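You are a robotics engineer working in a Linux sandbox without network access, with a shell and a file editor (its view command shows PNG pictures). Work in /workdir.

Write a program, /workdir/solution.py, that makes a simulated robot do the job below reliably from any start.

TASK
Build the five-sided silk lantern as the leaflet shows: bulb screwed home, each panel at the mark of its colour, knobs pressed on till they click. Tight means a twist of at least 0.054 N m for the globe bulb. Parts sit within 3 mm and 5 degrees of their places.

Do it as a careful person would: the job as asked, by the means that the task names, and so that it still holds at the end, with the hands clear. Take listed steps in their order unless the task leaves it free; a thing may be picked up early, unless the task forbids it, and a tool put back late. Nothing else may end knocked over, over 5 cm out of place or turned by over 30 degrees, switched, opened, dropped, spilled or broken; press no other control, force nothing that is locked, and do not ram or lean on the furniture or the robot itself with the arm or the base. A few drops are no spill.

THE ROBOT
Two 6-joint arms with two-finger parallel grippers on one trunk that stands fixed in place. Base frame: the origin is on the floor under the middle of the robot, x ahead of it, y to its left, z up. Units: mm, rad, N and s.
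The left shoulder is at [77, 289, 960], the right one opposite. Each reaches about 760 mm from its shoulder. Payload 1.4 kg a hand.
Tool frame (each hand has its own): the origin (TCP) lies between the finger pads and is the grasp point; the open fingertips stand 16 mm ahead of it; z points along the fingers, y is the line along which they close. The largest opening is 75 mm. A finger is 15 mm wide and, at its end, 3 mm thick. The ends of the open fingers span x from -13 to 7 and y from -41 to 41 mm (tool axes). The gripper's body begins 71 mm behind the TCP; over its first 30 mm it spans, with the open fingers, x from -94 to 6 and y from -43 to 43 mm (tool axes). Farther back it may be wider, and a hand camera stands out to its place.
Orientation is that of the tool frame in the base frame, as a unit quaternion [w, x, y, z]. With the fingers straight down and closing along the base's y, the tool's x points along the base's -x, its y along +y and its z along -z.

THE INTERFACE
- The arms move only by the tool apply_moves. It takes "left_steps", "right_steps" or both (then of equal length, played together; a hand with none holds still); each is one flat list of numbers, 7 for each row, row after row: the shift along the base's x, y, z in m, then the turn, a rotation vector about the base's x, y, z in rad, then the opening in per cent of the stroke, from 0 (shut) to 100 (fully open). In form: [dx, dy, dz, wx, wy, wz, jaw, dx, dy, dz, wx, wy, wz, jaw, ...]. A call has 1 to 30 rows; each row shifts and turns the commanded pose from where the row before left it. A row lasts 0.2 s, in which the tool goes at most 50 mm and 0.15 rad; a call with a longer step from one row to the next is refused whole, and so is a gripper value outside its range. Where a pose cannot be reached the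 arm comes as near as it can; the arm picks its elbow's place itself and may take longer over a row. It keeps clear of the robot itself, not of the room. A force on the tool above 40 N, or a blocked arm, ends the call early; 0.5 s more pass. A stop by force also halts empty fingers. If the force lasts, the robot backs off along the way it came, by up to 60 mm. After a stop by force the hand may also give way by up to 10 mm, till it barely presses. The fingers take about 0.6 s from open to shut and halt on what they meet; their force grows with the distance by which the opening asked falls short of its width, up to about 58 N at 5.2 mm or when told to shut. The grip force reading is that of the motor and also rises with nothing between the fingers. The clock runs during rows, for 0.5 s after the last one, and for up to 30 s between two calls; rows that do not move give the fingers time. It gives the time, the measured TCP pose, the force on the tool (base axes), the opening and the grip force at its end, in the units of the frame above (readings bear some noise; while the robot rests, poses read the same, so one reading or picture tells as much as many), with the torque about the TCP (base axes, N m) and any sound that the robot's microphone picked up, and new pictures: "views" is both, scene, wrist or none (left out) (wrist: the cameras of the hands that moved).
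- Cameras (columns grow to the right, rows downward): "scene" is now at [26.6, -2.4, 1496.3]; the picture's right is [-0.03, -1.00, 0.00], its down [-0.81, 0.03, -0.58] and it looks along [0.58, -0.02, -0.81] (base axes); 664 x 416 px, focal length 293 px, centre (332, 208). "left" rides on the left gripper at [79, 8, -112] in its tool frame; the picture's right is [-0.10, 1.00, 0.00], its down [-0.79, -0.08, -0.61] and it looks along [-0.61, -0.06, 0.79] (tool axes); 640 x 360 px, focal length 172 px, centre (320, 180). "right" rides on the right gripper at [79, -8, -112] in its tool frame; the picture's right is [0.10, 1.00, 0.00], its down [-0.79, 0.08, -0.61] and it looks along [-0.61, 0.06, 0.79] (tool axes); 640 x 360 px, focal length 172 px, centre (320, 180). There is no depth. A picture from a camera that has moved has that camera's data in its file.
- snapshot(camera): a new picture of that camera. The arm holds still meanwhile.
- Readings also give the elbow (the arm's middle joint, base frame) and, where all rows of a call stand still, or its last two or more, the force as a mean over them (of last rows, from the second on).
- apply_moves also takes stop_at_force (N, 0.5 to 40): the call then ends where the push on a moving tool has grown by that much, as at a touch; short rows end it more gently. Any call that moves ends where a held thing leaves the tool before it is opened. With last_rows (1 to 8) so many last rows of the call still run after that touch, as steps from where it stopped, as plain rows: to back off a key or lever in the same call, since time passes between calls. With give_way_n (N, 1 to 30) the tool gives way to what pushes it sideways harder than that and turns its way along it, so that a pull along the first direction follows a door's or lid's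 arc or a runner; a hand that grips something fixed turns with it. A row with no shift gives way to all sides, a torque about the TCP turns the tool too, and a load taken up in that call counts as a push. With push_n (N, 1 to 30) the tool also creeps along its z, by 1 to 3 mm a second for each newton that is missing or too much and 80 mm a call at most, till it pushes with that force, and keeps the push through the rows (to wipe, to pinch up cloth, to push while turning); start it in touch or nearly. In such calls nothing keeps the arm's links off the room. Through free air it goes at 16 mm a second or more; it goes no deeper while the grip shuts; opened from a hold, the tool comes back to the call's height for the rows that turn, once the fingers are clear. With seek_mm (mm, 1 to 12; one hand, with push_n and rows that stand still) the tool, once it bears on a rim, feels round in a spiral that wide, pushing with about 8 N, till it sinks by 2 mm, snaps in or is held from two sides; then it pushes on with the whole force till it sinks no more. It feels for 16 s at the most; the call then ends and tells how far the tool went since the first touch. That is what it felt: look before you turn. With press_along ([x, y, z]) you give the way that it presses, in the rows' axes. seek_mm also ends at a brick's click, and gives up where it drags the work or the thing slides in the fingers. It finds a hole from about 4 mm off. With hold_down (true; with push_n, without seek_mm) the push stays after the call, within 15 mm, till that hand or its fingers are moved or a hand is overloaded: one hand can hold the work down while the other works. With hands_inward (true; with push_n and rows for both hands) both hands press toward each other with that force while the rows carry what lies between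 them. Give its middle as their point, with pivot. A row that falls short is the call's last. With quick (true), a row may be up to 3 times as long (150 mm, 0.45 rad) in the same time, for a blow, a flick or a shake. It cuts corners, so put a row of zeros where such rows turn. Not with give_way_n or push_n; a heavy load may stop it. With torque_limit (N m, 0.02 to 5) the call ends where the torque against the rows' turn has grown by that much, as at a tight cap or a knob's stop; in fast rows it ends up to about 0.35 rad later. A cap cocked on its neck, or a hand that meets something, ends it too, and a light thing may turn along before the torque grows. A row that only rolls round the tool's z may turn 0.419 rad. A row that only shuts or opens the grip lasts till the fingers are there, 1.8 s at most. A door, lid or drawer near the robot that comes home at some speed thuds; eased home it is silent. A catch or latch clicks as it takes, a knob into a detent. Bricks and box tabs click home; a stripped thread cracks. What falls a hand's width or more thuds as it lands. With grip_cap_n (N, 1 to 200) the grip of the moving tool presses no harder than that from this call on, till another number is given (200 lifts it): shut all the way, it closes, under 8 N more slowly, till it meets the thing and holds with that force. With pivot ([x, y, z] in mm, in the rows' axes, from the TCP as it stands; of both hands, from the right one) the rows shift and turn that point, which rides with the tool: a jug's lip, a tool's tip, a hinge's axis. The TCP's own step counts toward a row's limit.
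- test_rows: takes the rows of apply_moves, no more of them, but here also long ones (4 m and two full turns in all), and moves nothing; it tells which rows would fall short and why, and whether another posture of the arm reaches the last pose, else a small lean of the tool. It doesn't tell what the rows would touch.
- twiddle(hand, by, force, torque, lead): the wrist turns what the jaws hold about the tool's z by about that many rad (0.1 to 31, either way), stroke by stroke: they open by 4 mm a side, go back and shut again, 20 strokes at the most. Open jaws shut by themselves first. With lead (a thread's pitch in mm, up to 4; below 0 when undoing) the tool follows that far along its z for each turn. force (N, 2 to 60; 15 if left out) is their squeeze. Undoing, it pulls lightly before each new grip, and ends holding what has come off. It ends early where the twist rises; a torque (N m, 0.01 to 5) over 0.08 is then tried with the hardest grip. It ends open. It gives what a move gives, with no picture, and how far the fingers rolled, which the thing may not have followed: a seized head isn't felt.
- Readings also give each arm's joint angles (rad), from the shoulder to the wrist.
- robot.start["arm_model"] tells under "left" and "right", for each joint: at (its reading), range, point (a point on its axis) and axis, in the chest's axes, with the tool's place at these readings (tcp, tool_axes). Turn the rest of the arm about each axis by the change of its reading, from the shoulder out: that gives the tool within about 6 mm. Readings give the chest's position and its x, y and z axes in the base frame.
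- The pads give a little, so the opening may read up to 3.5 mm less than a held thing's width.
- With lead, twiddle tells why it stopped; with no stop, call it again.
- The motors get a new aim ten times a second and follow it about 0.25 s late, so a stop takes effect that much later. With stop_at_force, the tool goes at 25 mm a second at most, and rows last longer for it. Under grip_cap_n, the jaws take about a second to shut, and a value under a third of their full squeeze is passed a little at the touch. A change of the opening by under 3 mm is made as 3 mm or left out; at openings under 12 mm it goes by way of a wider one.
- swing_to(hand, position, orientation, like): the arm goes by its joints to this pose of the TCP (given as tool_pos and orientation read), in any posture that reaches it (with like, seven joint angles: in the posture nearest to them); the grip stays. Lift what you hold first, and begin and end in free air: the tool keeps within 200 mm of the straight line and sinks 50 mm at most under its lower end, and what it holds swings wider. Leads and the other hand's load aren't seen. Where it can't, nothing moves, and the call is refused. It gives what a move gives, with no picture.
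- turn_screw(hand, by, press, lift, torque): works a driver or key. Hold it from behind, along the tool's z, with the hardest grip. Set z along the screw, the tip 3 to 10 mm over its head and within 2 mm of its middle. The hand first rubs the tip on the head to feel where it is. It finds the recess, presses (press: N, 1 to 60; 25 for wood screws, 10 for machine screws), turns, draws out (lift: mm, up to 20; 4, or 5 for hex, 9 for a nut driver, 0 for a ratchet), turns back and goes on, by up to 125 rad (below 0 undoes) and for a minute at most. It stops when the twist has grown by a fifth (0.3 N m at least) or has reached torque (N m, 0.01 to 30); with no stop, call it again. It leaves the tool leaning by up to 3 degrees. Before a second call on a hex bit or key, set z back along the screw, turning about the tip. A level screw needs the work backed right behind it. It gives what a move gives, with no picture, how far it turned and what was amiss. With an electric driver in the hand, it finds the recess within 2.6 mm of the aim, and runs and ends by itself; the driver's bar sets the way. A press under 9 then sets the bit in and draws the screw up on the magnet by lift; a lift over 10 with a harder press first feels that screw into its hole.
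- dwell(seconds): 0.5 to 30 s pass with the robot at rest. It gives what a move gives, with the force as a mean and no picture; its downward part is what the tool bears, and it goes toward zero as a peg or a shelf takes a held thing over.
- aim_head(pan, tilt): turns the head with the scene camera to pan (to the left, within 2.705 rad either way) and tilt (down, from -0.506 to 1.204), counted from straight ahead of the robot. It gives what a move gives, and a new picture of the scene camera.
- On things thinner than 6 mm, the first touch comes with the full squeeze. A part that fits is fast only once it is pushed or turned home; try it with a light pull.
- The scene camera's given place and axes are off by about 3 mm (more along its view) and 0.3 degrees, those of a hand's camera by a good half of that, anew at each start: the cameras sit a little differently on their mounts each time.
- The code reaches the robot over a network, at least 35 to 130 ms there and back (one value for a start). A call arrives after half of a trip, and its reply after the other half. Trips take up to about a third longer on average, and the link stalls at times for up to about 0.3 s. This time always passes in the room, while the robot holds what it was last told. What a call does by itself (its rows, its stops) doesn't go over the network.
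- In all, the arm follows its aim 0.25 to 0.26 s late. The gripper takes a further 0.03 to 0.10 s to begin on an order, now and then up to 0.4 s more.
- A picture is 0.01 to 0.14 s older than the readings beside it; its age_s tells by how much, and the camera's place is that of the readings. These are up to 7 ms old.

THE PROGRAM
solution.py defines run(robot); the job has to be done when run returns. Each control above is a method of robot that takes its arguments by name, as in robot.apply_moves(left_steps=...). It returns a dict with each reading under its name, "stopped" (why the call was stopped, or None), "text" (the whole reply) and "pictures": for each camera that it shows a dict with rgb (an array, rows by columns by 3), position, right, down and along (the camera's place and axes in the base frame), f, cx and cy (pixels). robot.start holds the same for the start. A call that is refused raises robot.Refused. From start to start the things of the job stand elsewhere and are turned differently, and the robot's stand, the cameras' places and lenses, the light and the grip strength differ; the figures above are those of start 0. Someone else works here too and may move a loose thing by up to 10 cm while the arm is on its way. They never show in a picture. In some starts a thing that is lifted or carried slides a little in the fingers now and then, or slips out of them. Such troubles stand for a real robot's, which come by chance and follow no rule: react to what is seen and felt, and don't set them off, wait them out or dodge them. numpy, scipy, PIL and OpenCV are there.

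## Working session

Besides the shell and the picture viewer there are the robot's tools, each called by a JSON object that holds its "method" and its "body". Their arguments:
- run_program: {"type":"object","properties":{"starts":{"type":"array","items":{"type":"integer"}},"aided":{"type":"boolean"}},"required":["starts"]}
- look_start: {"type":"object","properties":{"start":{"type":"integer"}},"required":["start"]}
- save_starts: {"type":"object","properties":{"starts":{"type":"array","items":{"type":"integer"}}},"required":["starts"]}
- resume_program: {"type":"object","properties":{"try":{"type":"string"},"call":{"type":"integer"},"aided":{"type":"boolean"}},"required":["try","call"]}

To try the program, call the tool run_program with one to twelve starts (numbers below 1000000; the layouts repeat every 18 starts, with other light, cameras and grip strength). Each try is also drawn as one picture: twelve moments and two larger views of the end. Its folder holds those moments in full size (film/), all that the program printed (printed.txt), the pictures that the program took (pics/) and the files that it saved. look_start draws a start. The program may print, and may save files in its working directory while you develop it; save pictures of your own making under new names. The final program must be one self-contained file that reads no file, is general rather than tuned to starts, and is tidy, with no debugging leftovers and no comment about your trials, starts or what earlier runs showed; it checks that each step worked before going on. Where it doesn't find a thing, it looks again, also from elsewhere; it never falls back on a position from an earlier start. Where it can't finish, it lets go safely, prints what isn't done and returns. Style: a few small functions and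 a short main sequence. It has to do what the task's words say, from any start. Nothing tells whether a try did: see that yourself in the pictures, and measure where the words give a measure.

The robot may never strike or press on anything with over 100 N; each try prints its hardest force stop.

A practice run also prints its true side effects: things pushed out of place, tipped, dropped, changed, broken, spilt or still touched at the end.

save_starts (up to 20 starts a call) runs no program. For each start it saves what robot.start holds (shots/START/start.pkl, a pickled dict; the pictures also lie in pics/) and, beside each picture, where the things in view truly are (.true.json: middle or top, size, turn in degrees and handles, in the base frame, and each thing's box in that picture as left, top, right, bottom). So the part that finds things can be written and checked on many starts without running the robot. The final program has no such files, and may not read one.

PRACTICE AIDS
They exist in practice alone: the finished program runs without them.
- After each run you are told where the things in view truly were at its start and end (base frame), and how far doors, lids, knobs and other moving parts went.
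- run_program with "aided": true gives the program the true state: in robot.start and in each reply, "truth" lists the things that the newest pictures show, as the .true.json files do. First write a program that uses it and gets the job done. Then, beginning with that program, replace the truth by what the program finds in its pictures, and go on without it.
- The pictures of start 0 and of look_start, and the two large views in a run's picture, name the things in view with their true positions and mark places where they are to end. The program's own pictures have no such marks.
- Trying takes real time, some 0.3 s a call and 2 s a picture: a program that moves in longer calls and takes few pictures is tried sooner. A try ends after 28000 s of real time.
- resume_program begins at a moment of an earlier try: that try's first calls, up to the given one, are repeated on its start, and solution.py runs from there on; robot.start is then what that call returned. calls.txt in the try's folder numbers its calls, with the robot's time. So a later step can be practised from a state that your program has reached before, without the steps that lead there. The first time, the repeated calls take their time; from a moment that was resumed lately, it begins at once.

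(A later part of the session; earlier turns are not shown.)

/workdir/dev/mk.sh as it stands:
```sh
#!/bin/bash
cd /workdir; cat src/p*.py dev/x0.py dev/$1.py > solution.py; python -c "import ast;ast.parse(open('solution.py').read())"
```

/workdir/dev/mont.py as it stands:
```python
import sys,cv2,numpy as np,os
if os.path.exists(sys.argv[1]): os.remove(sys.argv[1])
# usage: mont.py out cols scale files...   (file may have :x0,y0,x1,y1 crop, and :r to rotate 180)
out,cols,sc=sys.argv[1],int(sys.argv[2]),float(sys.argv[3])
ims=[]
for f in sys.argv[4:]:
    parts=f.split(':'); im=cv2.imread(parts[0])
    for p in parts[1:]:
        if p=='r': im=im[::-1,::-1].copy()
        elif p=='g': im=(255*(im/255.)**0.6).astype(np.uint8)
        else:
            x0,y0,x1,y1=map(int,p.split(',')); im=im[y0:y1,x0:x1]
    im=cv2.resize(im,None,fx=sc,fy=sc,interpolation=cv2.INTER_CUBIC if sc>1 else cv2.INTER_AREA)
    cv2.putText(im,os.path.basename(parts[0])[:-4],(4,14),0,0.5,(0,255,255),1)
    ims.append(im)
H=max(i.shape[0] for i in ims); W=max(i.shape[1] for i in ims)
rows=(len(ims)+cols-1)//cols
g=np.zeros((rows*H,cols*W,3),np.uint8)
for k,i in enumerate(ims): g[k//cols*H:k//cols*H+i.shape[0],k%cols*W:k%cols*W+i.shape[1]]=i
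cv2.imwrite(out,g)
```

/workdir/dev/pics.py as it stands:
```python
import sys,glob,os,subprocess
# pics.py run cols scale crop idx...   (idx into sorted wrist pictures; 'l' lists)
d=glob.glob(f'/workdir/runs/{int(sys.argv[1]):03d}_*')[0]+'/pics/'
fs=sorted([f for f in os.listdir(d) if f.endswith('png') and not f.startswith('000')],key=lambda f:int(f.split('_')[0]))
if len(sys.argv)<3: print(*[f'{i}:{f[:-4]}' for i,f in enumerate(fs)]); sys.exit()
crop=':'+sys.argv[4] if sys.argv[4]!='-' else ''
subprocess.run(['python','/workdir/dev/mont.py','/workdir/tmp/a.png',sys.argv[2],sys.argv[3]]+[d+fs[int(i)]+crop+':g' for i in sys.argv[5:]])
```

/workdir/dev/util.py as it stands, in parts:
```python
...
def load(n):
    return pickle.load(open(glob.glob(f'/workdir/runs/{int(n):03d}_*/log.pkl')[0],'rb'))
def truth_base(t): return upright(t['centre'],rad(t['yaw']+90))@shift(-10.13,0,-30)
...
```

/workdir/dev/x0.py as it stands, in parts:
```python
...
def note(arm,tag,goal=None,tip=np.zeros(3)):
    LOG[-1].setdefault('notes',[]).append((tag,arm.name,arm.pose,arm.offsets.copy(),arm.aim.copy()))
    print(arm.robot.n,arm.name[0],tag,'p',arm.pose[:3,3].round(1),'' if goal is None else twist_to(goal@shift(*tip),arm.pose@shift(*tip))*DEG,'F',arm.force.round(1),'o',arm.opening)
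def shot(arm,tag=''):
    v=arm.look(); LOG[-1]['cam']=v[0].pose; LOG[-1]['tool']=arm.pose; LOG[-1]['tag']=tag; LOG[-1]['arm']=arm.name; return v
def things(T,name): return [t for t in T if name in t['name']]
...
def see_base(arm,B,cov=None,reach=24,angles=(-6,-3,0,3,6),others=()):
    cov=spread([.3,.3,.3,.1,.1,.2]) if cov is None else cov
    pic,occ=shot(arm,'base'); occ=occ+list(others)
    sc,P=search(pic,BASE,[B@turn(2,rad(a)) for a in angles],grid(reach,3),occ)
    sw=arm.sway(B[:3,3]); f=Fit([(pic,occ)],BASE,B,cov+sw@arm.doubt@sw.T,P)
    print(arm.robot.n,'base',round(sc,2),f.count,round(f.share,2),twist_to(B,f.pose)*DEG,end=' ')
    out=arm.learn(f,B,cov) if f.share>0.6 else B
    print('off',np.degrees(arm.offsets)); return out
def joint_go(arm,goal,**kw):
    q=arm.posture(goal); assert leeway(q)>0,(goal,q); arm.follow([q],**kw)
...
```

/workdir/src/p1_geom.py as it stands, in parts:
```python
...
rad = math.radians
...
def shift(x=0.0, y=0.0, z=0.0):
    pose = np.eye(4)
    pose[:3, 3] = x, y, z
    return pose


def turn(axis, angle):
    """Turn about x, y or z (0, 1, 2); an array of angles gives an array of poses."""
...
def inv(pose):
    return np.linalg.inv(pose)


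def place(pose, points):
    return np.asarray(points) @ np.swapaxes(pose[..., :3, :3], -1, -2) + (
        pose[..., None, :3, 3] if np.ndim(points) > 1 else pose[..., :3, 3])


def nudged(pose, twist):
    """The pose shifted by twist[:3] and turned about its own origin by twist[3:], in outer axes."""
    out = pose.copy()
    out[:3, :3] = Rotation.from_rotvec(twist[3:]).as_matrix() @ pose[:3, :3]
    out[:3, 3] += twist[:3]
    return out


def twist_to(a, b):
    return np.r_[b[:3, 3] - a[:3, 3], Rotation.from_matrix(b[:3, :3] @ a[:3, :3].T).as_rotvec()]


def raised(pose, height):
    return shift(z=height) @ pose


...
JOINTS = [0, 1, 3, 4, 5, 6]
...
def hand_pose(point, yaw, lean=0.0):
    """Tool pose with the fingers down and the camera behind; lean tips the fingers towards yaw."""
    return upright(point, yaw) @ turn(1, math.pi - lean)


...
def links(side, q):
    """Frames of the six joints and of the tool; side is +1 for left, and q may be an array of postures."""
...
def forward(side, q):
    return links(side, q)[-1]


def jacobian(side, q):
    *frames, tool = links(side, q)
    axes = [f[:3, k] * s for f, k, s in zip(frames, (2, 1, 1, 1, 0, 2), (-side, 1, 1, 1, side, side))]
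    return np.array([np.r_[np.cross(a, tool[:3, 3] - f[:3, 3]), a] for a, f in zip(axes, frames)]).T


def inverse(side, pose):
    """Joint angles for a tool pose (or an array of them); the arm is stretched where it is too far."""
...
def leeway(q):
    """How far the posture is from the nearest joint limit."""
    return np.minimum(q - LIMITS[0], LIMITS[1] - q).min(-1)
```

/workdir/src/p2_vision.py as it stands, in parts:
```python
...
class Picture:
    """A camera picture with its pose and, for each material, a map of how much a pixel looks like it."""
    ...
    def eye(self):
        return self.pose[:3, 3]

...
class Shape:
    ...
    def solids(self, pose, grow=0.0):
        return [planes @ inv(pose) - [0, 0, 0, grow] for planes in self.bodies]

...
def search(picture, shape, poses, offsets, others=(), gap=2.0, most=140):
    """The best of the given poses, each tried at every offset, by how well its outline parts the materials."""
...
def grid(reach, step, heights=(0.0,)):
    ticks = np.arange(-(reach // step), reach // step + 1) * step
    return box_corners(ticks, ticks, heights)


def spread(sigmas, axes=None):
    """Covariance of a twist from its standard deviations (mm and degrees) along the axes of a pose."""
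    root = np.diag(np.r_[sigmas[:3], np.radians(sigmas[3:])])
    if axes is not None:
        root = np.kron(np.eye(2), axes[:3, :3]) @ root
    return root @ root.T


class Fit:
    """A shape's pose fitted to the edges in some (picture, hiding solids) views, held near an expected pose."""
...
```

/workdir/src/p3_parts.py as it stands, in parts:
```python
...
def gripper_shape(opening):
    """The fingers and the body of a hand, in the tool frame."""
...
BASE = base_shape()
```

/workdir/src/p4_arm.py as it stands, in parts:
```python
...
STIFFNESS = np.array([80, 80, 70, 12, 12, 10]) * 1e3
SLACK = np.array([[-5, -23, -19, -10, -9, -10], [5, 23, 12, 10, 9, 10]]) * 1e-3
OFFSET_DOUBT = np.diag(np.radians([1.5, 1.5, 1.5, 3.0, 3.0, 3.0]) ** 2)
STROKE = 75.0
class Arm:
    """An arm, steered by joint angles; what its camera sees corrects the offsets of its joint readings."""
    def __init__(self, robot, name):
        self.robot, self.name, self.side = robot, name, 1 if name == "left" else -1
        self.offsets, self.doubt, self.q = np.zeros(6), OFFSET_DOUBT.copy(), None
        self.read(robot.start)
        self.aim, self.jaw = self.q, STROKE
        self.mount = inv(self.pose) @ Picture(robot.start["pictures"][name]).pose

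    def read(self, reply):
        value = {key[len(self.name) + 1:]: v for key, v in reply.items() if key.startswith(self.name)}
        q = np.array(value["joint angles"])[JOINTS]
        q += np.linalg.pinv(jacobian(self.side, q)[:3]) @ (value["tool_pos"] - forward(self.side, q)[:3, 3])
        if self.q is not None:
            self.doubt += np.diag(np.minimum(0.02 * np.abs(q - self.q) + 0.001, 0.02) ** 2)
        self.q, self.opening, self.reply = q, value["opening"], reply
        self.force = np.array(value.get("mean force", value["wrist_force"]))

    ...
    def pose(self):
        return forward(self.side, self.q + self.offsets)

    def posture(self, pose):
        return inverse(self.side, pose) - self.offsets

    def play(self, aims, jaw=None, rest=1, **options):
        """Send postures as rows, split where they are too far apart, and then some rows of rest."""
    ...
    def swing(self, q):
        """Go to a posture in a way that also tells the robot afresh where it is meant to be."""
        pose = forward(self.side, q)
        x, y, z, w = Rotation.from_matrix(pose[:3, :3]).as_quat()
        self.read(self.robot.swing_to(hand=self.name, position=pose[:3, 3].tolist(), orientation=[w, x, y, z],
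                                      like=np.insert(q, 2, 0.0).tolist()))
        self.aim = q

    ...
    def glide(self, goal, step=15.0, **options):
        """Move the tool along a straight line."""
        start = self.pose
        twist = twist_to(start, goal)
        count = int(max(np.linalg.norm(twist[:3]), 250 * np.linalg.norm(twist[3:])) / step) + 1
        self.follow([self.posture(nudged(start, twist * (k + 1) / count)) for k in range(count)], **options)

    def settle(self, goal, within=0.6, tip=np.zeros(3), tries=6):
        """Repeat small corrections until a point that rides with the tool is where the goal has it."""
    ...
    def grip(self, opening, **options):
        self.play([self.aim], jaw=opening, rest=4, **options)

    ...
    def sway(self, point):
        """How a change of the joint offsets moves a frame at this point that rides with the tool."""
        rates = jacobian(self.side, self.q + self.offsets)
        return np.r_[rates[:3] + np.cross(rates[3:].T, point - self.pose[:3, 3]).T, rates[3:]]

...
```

View /workdir/tmp/a.png

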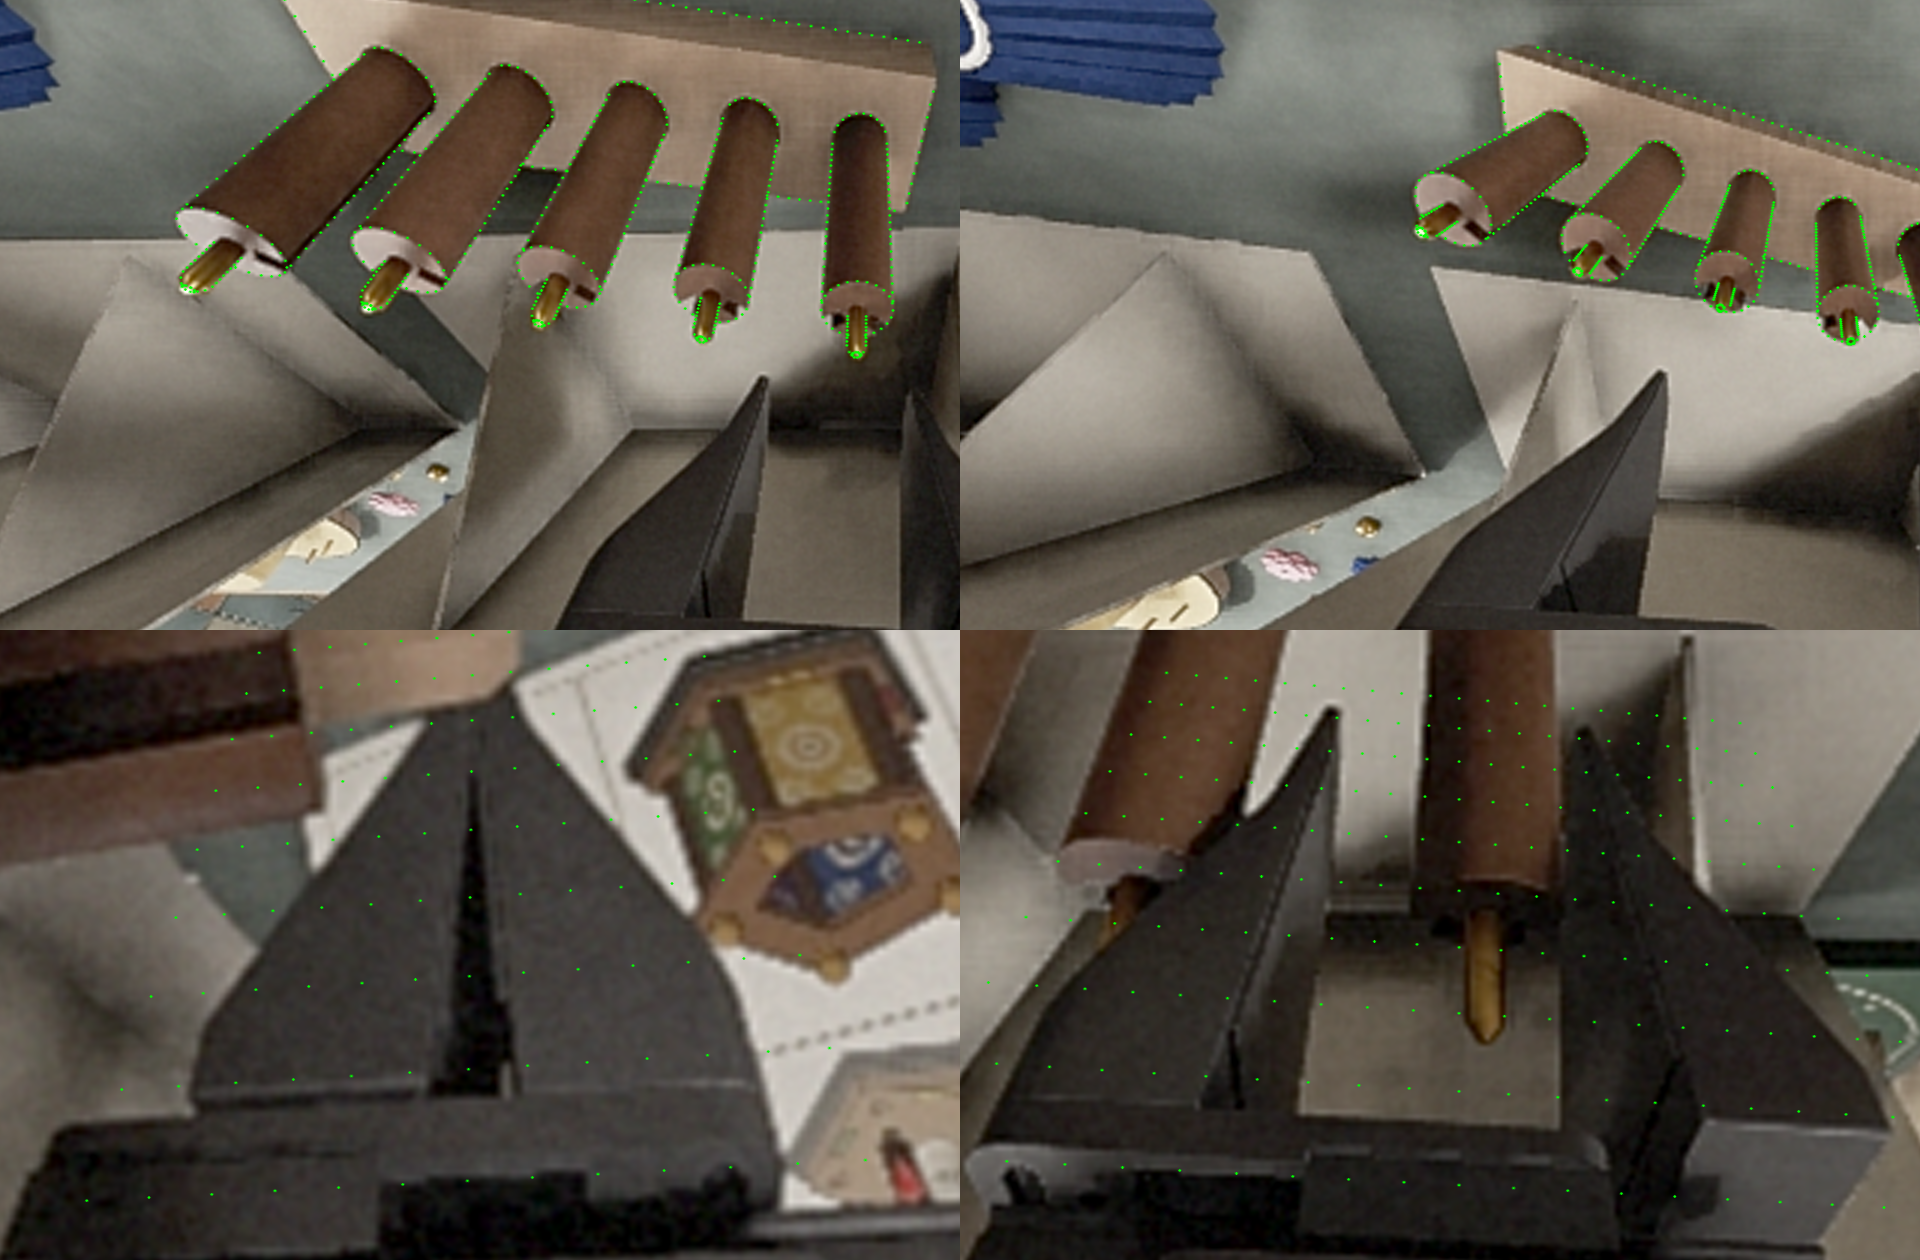

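```bash
cd /workdir/dev
cat > a15.py <<'E'
from util import *
B=truth_base(load(8)[0]['truth'][0])
M=np.eye(4); M[:3,:3]=Rotation.from_matrix([[.0974,-.7867,-.6096],[.9952,.0769,.0598],[0,-.6125,.7905]]).as_matrix(); M[:3,3]=79.1,-7.4,-111.6
off=np.radians([1.19,-2.83,3.08,-2.84,.53,-2.26]); D=[]
for n in (3,4,6,7,8):
    last=None;lq=None
    for i,r in enumerate(load(n)):
        if 'right_joint angles' in r: last=r
        if 'right' not in (r.get('pictures') or {}) or (n==6 and i>61): continue
        q=np.array(last['right_joint angles'])[JOINTS]; q+=np.linalg.pinv(jacobian(-1,q)[:3])@(last['right_tool_pos']-forward(-1,q)[:3,3])
        if lq is not None and np.abs(q-lq).max()<0.03: continue
        lq=q; p=Picture(r['pictures']['right']); t=forward(-1,q+off); p.pose=t@M; occ=gripper_shape(last['right_opening']).solids(t,1)
        sc,P=search(p,BASE,[B],grid(15,2.5),occ); f=Fit([(p,occ)],BASE,B,spread([10,10,10,2,2,2]),P)
        if f.share>0.75 and f.count>150:
            D.append((q,inv(p.pose)@f.pose,np.kron(np.eye(2),p.pose[:3,:3].T)@f.information@np.kron(np.eye(2),p.pose[:3,:3]))); print(n,i,t[:3,3].round(),q,f.count,twist_to(B,f.pose)*[1,1,1,57.3,57.3,57.3])
pickle.dump((D,B,M,off),open('/workdir/tmp/cal.pkl','wb'))
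E
python a15.py; cat > a16.py <<'E'
from util import *
from scipy.optimize import least_squares
D,B,M,off=pickle.load(open('/workdir/tmp/cal.pkl','rb'))
def grav(q):
    F=links(-1,q); J=np.zeros(6)
    for m,k,c in ((1.0,1,[0,0,130]),(1.0,2,[120,0,50]),(.4,3,[0,0,-40]),(.4,4,[0,0,0]),(.8,5,[0,0,-80])):
        P=place(F[k],np.array(c,float))
        for j,(f,a,s) in enumerate(zip(F[:k+1],(2,1,1,1,0,2),(1,1,1,1,-1,-1))): J[j]+=s*np.cross(f[:3,a],P-f[:3,3])[2]*-m*9.81e-3
    return J
def res(x,use):
    x=x*use; out=[]
    for q,C,I in D:
        T=forward(-1,q+off+x[:6]*.01+x[18:24]*.01*grav(q)+x[24:30]*.01*np.sin(q)+x[30:36]*.01*np.cos(q))@nudged(np.eye(4),x[6:12]*[1,1,1,.01,.01,.01])@M
        e=twist_to(nudged(B,x[12:18]*[1,1,1,.01,.01,.01]),T@C); out.append(e*[1,1,1,150,150,150])
    return np.array(out)
for name,idx in (('dq',range(6)),('dq+tool',range(12)),('dq+world',[*range(6),12,13,14,17]),('dq+tool+world',[*range(15),17]),('+grav',[*range(15),17,*range(18,24)]),('+sincos',[*range(15),17,*range(24,36)])):
    use=np.zeros(36); use[list(idx)]=1
    s=least_squares(lambda x:np.r_[res(x,use).ravel(),x*0.2],np.zeros(36)); R=res(s.x,use)
    print(name,np.sqrt((R**2).mean(0))*[1,1,1,.38,.38,.38]); print('    ',s.x[list(idx)].round(1))
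E
python a16.py
```

```text
4 0 [ 328. -214.  966.] [0.26 0.21 1.65 1.28 1.57 0.26] 310 [-2.89 -3.37 -2.77 -0.75  0.74  0.06]
4 3 [ 381. -107.  957.] [ 0.53  0.58  1.18  1.37  1.57 -0.  ] 359 [-2.3  -2.53  3.23 -0.47  0.46  0.1 ]
4 4 [ 385. -106.  872.] [ 0.53  0.63  1.44  1.06  1.57 -0.  ] 361 [-1.06 -2.26  3.44 -0.52  0.25 -0.16]
4 5 [ 383. -106.  858.] [ 0.62  0.6   1.56  1.01  1.57 -0.93] 341 [-2.57 -2.17  4.19 -0.66  0.05  0.19]
4 6 [ 384. -106.  859.] [ 0.64  0.49  1.72  0.95  1.57 -1.62] 333 [-2.95 -3.95  2.75 -0.98 -0.12  0.21]
4 7 [ 380. -106.  858.] [0.43 0.6  1.55 1.02 1.57 0.94] 332 [-0.1  -2.5   2.82 -0.57 -0.02 -0.19]
4 8 [ 378. -106.  859.] [0.41 0.48 1.74 0.94 1.57 1.7 ] 317 [-0.74 -4.07  1.2  -0.56 -0.24 -0.15]
4 9 [ 383. -112.  861.] [0.52 0.24 2.1  0.3  1.58 0.01] 318 [-2.97  1.78 -0.71  0.42  0.54  0.2 ]
4 10 [ 380. -112.  852.] [ 0.52  0.13  2.51 -0.34  1.57  0.01] 243 [-3.08  2.97 -1.56  0.96  0.7   0.32]
4 11 [ 382. -108.  866.] [ 0.42  0.34  1.92  0.64  1.11 -1.09] 262 [-6.62 -0.52 -0.36 -0.56  1.15  0.15]
4 12 [ 380. -110.  867.] [0.63 0.35 1.91 0.65 2.04 1.09] 350 [ 1.85 -2.17  1.39  0.1  -0.6   0.15]
4 13 [ 387. -107.  868.] [0.53 0.92 1.04 1.44 1.58 0.01] 318 [-1.27 -1.84  7.08 -0.88  0.52  0.15]
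4 14 [ 385. -108.  891.] [0.52 0.63 1.36 1.16 1.58 0.  ] 368 [-1.41 -1.36  3.92 -0.38  0.2   0.09]
4 30 [ 380. -110.  887.] [ 0.53  0.63  1.39  1.15  1.57 -0.  ] 355 [-2.2  -0.    3.74 -0.34  0.31  0.1 ]
4 39 [ 385. -104.  894.] [0.53 0.63 1.36 1.15 1.57 0.  ] 369 [-2.5  -0.22  3.83 -0.31  0.42  0.15]
4 78 [ 388. -107.  862.] [ 0.52  0.65  1.45  1.03  1.57 -0.  ] 355 [-1.66 -0.23  3.75 -0.37  0.29  0.09]
4 79 [ 389. -106.  821.] [ 0.52  0.71  1.53  0.89  1.57 -0.  ] 325 [-1.42  0.14  4.2  -0.42  0.29  0.01]
4 80 [ 398. -100.  820.] [ 0.52  0.71  1.53  0.84  1.57 -0.  ] 304 [-2.77 -0.12  4.33 -0.54  0.41  0.06]
4 82 [ 381. -110.  826.] [ 0.52  0.71  1.52  0.94  1.57 -0.  ] 309 [-1.74  0.37  4.67 -0.39  0.22  0.16]
4 83 [ 380. -111.  838.] [ 0.52  0.69  1.49  0.99  1.57 -0.  ] 315 [-1.69  0.13  4.77 -0.39  0.27  0.17]
4 84 [ 355. -109.  844.] [ 0.63  0.57  1.67  0.93  1.57 -0.57] 306 [-2.66 -1.86  3.49 -0.49  0.18  0.31]
4 85 [ 359. -105.  820.] [ 0.63  0.59  1.73  0.8   1.57 -0.58] 308 [-3.06 -1.68  3.09 -0.63  0.31  0.28]
4 86 [ 336. -102.  819.] [ 0.66  0.59  1.74  0.86  1.52 -0.57] 320 [-0.24 -4.66  3.21 -0.73  0.12 -0.12]
4 87 [ 352. -106.  902.] [ 0.64  0.49  1.54  1.13  1.56 -0.58] 348 [-1.85 -5.4   2.81 -0.71  0.29  0.03]
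6 0 [ 328. -214.  966.] [0.26 0.21 1.65 1.28 1.57 0.26] 310 [-2.89 -3.37 -2.77 -0.75  0.74  0.06]
7 0 [ 328. -214.  966.] [0.26 0.21 1.65 1.28 1.57 0.26] 310 [-2.89 -3.37 -2.77 -0.75  0.74  0.06]
7 9 [ 396. -125.  905.] [0.47 0.31 1.79 0.71 1.61 0.11] 283 [-2.61 -0.82 -0.34 -0.05  0.47 -0.08]
7 11 [ 375. -132.  857.] [ 0.45  0.36  1.91  0.64  1.38 -0.5 ] 344 [-4.19 -1.3  -0.54 -0.32  0.86 -0.38]
7 13 [ 378. -150.  881.] [0.5  0.2  2.04 0.54 1.88 0.66] 317 [ 0.46 -0.38 -0.79  0.26 -0.24  0.27]
7 16 [ 454. -280.  915.] [0.01 0.73 1.11 1.35 1.56 0.21] 258 [ 1.21  2.69  2.94 -0.83  0.66 -0.07]
7 18 [ 455. -279.  892.] [0.01 0.75 1.18 1.27 1.56 0.21] 249 [ 0.74  3.37  1.9  -0.98  0.55  0.06]
7 26 [ 469. -281.  865.] [0.01 0.76 1.26 1.1  1.56 0.21] 197 [-0.35  2.91  2.59 -0.88  0.91 -0.2 ]
7 30 [ 456. -279.  898.] [0.01 0.75 1.15 1.3  1.56 0.21] 252 [ 0.94  4.    1.97 -0.9   0.41  0.1 ]
8 0 [ 328. -214.  966.] [0.26 0.21 1.65 1.28 1.57 0.26] 310 [-2.89 -3.37 -2.77 -0.75  0.74  0.06]
8 7 [ 395. -124.  903.] [0.47 0.31 1.79 0.71 1.6  0.11] 286 [-2.23 -1.3  -0.38 -0.12  0.32 -0.11]
8 9 [ 376. -152.  879.] [0.5  0.19 2.06 0.53 1.89 0.66] 315 [-0.19 -1.29 -0.95  0.17 -0.15  0.23]
8 12 [ 456. -280.  915.] [0.04 0.39 1.62 0.83 1.62 0.22] 168 [ 2.55  4.43 -0.04 -0.08  0.26 -0.22]
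8 20 [ 456. -281.  849.] [0.03 0.48 1.78 0.59 1.63 0.22] 164 [ 1.82  3.31  0.32 -0.39  0.32 -0.34]
8 24 [ 455. -281.  898.] [0.03 0.41 1.67 0.76 1.63 0.22] 178 [ 2.37  2.77  0.17 -0.52  0.07 -0.33]
dq [1.58 1.64 1.87 0.3  0.36 0.48]
     [-0.8  0.3  0.3 -1.3 -1.1 -1.4]
dq+tool [1.39 1.44 1.78 0.33 0.34 0.38]
     [-0.9  1.5 -0.4 -1.3 -1.8 -0.9  1.3 -0.8 -2.5  0.9 -0.4 -0.5]
dq+world [0.95 1.15 0.87 0.24 0.28 0.16]
     [-0.6  2.8 -1.5 -2.1 -1.2 -2.8  5.1  2.4 -4.5  2.4]
dq+tool+world [0.85 0.94 0.76 0.25 0.26 0.16]
     [-0.6  3.5 -2.2 -2.  -1.4 -1.5  1.2 -0.6 -2.   0.3  0.  -1.2  5.5  2.7 -3.5  2.1]
+grav [0.77 0.86 0.5  0.25 0.21 0.17]
     [-0.7 -0.5  0.4 -0.6 -1.5 -1.4  0.8 -0.5  0.9  0.4  0.  -1.2  3.7  1.7 -0.1  2.1  0.   0.2 -0.5  1.2  1.6  0. ]
+sincos [0.73 0.87 0.51 0.24 0.2  0.14]
     [ 0.  -0.9 -3.5  0.4 -0.3 -1.5  0.6 -0.5 -0.4  0.5  0.2 -1.2  5.8  2.7  1.6  2.  -0.8  2.6  0.3 -0.9 -1.2 -0.  -0.5  2.2 -0.1  0.4  0.5  0.1]
```

```bash
cd /workdir; python - <<'E'
s=open('src/p4_arm.py').read()
s=s.replace("OFFSET_DOUBT = np.diag(np.radians([1.5, 1.5, 1.5, 3.0, 3.0, 3.0]) ** 2)","OFFSET_DOUBT = np.diag(np.r_[np.radians([1.5, 2.0, 2.0, 3.0, 2.5, 2.5]), 4.0, 4.0, 4.0] ** 2)")
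s=s.replace("np.zeros(6), OFFSET_DOUBT.copy()","np.zeros(9), OFFSET_DOUBT.copy()")
s=s.replace("            self.doubt += np.diag(np.minimum(0.02 * np.abs(q - self.q) + 0.001, 0.02) ** 2)",
"            moved = np.minimum(np.abs(q - self.q), 0.5)\n            self.doubt += np.diag(np.r_[0.01 * moved + 0.0007, np.full(3, 2.0 * moved.max())] ** 2)")
s=s.replace("        return forward(self.side, self.q + self.offsets)\n","        return shift(*self.offsets[6:]) @ forward(self.side, self.q + self.offsets[:6])\n")
s=s.replace("inverse(self.side, pose) - self.offsets","inverse(self.side, shift(*-self.offsets[6:]) @ pose) - self.offsets[:6]")
s=s.replace("rates = jacobian(self.side, self.q + self.offsets)","rates = np.c_[jacobian(self.side, self.q + self.offsets[:6]), np.eye(6, 3)]")
open('src/p4_arm.py','w').write(s)
s=open('dev/x0.py').read()
s=s.replace("print('off',np.degrees(arm.offsets))","print('off',np.degrees(arm.offsets[:6]),arm.offsets[6:])")
open('dev/x0.py','w').write(s)
E
cat > dev/e5.py <<'E'
def show(V,A,held,rolls,where=(45,0,-45),y=0):
    """V views, A holds; held = point to show in A's tool frame"""
    s=V.side; VP=hand_pose((390,y+s*60,930),rad(-20*s)); tip=place(VP,np.array(where,float)); first=True
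    for roll,lean in rolls:
        H=hand_pose(tip,rad(70*s),rad(lean))@turn(2,rad(roll))@shift(*-np.array(held))
        if leeway(A.posture(H))<0.02: print('skip',roll,lean); continue
        back=shift(-10,-30*s,0)
        if first:
            joint_go(A,back@H); joint_go(V,VP@shift(y=60*s),jaw=0); V.glide(VP); first=False
        joint_go(A,back@H); A.glide(H); shot(V,'show'); A.glide(back@H)
    V.glide(VP@shift(y=60*s))
@guard
def run(robot):
    L,R=Arm(robot,'left'),Arm(robot,'right'); T=robot.truth
    B=truth_base(things(T,'base')[0])
    L.swing(L.posture(hand_pose((380,100,900),rad(-60),rad(20)))); R.swing(R.posture(hand_pose((330,-300,960),rad(20))))
    joint_go(L,hand_pose((390,-50,880),rad(-60),rad(20))); see_base(L,B)
    joint_go(L,hand_pose((370,50,850),rad(-20),rad(10))); see_base(L,B)
    joint_go(L,hand_pose((330,200,930),rad(-20)))
    joint_go(R,hand_pose((400,-130,900),rad(20),rad(20))); see_base(R,B)
    joint_go(R,hand_pose((380,-150,880),rad(-10),rad(30))); see_base(R,B)
    joint_go(R,hand_pose((330,-250,960),rad(20)))
    # knob
    G=hand_pose((286,280,760),rad(0),rad(10))
    joint_go(L,raised(G,90),jaw=45); shot(L,'knob'); L.glide(raised(G,30)); shot(L,'knob'); L.glide(G,8); L.settle(G,1); shot(L,'knob'); L.grip(0); note(L,'knob'); shot(L,'knob held')
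    L.glide(raised(G,60)); shot(L,'knob held'); joint_go(L,hand_pose((330,200,930),rad(-20)))
    show(R,L,(0,0,10),[(90,80),(-90,80),(60,90)],where=(50,0,-60),y=20)
    H=hand_pose((340,40,960),rad(-70),rad(80))@turn(2,rad(60)); joint_go(L,H); tip=place(H,np.array([0,0,10.]))
    V=hand_pose(tip+[0,0,-10],rad(100),rad(45))@shift(-20,0,-5); joint_go(R,shift(10,-70,0)@V,jaw=75); R.glide(V); shot(R,'end'); R.glide(shift(10,-70,0)@V)
    joint_go(R,hand_pose((330,-250,960),rad(20)))
    joint_go(L,hand_pose((330,200,930),rad(-20))); G=hand_pose((270,270,760),rad(0),rad(10)); joint_go(L,raised(G,50)); L.glide(G,8); L.grip(40); L.glide(raised(G,100))
    # bulb
    joint_go(L,hand_pose((400,310,850),rad(0),rad(10)),jaw=75); shot(L,'bulb')
    joint_go(L,hand_pose((400,290,830),rad(-50),rad(20))); shot(L,'bulb')
    joint_go(L,hand_pose((400,300,830),rad(40),rad(20))); shot(L,'bulb')
    joint_go(L,hand_pose((400,170,810),rad(0),rad(20))); shot(L,'ring')
    joint_go(L,hand_pose((400,130,800),rad(-50),rad(10))); shot(L,'ring')
    joint_go(L,hand_pose((330,250,930),rad(-20)))
    # panel
    p=things(T,'yellow')[0]; G=hand_pose((*p['centre'][:2],845),rad(p['yaw']),rad(15))
    joint_go(R,hand_pose((340,-390,930),rad(12),rad(15)),jaw=25); shot(R,'panels')
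    joint_go(R,hand_pose((330,-300,900),rad(-40),rad(25))); shot(R,'panels')
    joint_go(R,raised(G,50)); shot(R,'panels'); R.glide(G,8); R.settle(G,1); shot(R,'panels'); R.grip(0); note(R,'panel'); shot(R,'panel held')
    R.glide(raised(G,125)); shot(R,'panel held')
    joint_go(R,hand_pose((330,-200,970),rad(30),rad(20))); shot(R,'panel held')
    show(L,R,(-26,0,95),[(80,80),(0,70)],where=(60,0,-25),y=40)
    joint_go(L,hand_pose((330,250,930),rad(-20)))
    joint_go(R,hand_pose((330,-200,970),rad(30),rad(20))); joint_go(R,raised(G,125)); R.glide(raised(G,30)); R.settle(raised(G,30)); R.glide(raised(G,2),5); R.grip(25); R.glide(raised(G,80))
    # base
    G=hand_pose(B[:3,3]+[0,0,55],rad(20),rad(25)); joint_go(R,raised(G,130),jaw=70); R.glide(raised(G,40)); see_base(R,B); R.glide(G,8); R.settle(G,1); R.grip(0)
    H=shift(-35,55,0)@hand_pose(G[:3,3],rad(60),rad(25)); w=jacobian(-1,R.q).T@np.array([0,0,14,0,0,0])/STIFFNESS
    R.play([R.q+w*k/4 for k in range(1,5)]); note(R,'load')
    R.play([R.posture(raised(G,8))+w]); note(R,'load')
    for k in range(1,5):
        q=R.posture(raised(nudged(G,twist_to(G,H)*k/4),8)); w=jacobian(-1,q).T@np.array([0,0,14,0,0,0])/STIFFNESS; R.play(np.linspace(R.aim,q+w,4)); note(R,'carry',H)
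    shot(R); R.play(np.linspace(R.aim,R.posture(H),6)); note(R,'down',H); R.grip(70); R.glide(raised(H,100)); shot(R)
E
dev/mk.sh e5
```

```text
(no output)
```

{"method": "run_program", "body": {"starts": [1], "aided": true}}

```text
start 1: the program crashed; ended at 161 s after 113 calls; force stops 0; side effects: none; picture: runs/009_start1/film.png
truly, at the start (base frame, mm): lantern base middle [378.0, -112.0, 770.0], turned 84.0 degrees; grooved post middle [456.0, -280.0, 816.0], turned 172.0 degrees; blue silk panel middle [306.0, -347.0, 801.0], turned 12.0 degrees; grooved post middle [449.0, -324.0, 816.0], turned 172.0 degrees; red silk panel middle [322.0, -422.0, 801.0], turned 12.0 degrees; grooved post middle [442.0, -369.0, 816.0], turned 172.0 degrees; yellow silk panel middle [299.0, -316.0, 801.0], turned 12.0 degrees; grooved post middle [436.0, -413.0, 816.0], turned 172.0 degrees; green silk panel middle [314.0, -387.0, 801.0], turned 12.0 degrees; grooved post middle [429.0, -458.0, 816.0], turned 172.0 degrees; purple silk panel middle [329.0, -453.0, 801.0], turned 12.0 degrees; five-sided crown ring middle [386.0, 137.0, 745.0], turned -102.0 degrees; globe bulb middle [391.0, 316.0, 756.0], turned 115.0 degrees; brass ball knob middle [189.0, -122.0, 750.0], turned -76.0 degrees; brass ball knob middle [241.0, 152.0, 750.0], turned -52.0 degrees; brass ball knob middle [236.0, 61.0, 750.0], turned -118.0 degrees
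truly, at the end (base frame, mm): lantern base middle [378.0, -112.0, 770.0], turned 84.0 degrees; grooved post middle [456.0, -280.0, 816.0], turned 172.0 degrees; blue silk panel middle [306.0, -347.0, 801.0], turned 12.0 degrees; grooved post middle [449.0, -324.0, 816.0], turned 172.0 degrees; red silk panel middle [322.0, -422.0, 801.0], turned 12.0 degrees; grooved post middle [442.0, -369.0, 816.0], turned 172.0 degrees; yellow silk panel middle [289.0, -318.0, 801.0], turned 12.0 degrees; grooved post middle [436.0, -413.0, 816.0], turned 172.0 degrees; green silk panel middle [315.0, -387.0, 801.0], turned 12.0 degrees; grooved post middle [429.0, -458.0, 816.0], turned 172.0 degrees; purple silk panel middle [329.0, -453.0, 801.0], turned 12.0 degrees; five-sided crown ring middle [386.0, 137.0, 745.0], turned -102.0 degrees; globe bulb middle [391.0, 316.0, 756.0], turned 115.0 degrees; brass ball knob middle [189.0, -122.0, 750.0], turned -76.0 degrees; brass ball knob middle [241.0, 152.0, 750.0], turned -52.0 degrees; brass ball knob middle [236.0, 61.0, 750.0], turned -118.0 degrees
1.61  4.23 -2.91 -0.26] [ 7.26 -0.24  1.5 ]
9 base 0.5 292 0.96 [-7.   -3.78 -3.89 -0.19  3.31 -3.24] off [ 1.1  -1.94  1.6  -2.76  0.55 -2.46] [-3.85 -1.63 -1.77]
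11 base 0.69 314 0.9 [ 3.44  1.03  0.24  0.32 -0.53  0.25] off [ 0.45 -1.49  1.64 -2.84  0.36 -2.96] [-7.08  1.85  1.05]
  [17 apply_moves]  left hand out of reach, approached as far as the arm can: row 3 (row 3: the arm would meet the robot's body; short by 7.0 mm and 0.0 rad)
  [18 apply_moves]  left hand out of reach, approached as far as the arm can: row 1 (row 1: the arm would meet the robot's body; short by 7.0 mm and 0.017 rad)
25 l knob p [282.5 279.8 771.8]  F [-0.3 -0.2  3.4] o 16.5
  [27 apply_moves] stopped in row 3 (left hand): the held thing left the tool; the commanded pose is now the measured one stopped in row 3 (left hand): the held thing left the tool; the commanded pose is now the measured one
  [54 apply_moves]  left hand out of reach, approached as far as the arm can: row 2 (row 2: the arm would meet the robot's body; short by 3.0 mm and 0.0 rad)
82 r panel p [ 296.7 -314.5  845.4]  F [0.6 0.1 2.8] o 3.0
Traceback (most recent call last):
  File "solution.py", line 569, in run
    try: f(Rec(robot))
         ~^^^^^^^^^^^^
  File "solution.py", line 621, in run
    G=hand_pose(B[:3,3]+[0,0,55],rad(20),rad(25)); joint_go(R,raised(G,130),jaw=70); R.glide(raised(G,40)); see_base(R,B); R.glide(G,8); R.settle(G,1); R.grip(0)
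                                                   ~~~~~~~~^^^^^^^^^^^^^^^^^^^^^^^^
  File "solution.py", line 566, in joint_go
    q=arm.posture(goal); assert leeway(q)>0,(goal,q); arm.follow([q],**kw)
                                                      ~~~~~~~~~~^^^^^^^^^^
  File "solution.py", line 487, in follow
    self.play(aims, **options)
    ~~~~~~~~~^^^^^^^^^^^^^^^^^
  File "solution.py", line 467, in play
    self.read(self.robot.apply_moves(**steps, **options))
              ~~~~~~~~~~~~~~~~~~~~~~^^^^^^^^^^^^^^^^^^^^
  File "solution.py", line 542, in g
    r=f(**kw); s.n+=1; s.last=r
Refused: row 5 steps farther than a row can; nothing moved
```

```bash
cd /workdir; python dev/pics.py 9; python dev/pics.py 9 3 1.0 - 13 14 15 16 17 18 19 20 21 22 23 24 25 26 27
```

```text
0:004_left 1:007_left 2:010_right 3:013_right 4:016_left 5:019_left 6:028_left 7:030_left 8:033_left 9:042_right 10:047_right 11:052_right 12:060_right 13:072_left 14:074_left 15:077_left 16:079_left 17:081_left 18:085_right 19:087_right 20:090_right 21:099_right 22:101_right 23:104_right 24:106_right 25:113_left 26:118_leftTraceback (most recent call last):
  File "/workdir/dev/pics.py", line 7, in <module>
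    subprocess.run(['python','/workdir/dev/mont.py','/workdir/tmp/a.png',sys.argv[2],sys.argv[3]]+[d+fs[int(i)]+crop+':g' for i in sys.argv[5:]])
                                                                                                     ~~^^^^^^^^
IndexError: list index out of range
```

View /workdir/tmp/a.png

```text
The path /workdir/tmp/a.png does not exist. Please provide a valid path.
```

```bash
cd /workdir; python dev/pics.py 9 3 1.0 - 5 7 13 14 15 17 18 19 20 22 23 24 25 26
```

```text
(no output)
```

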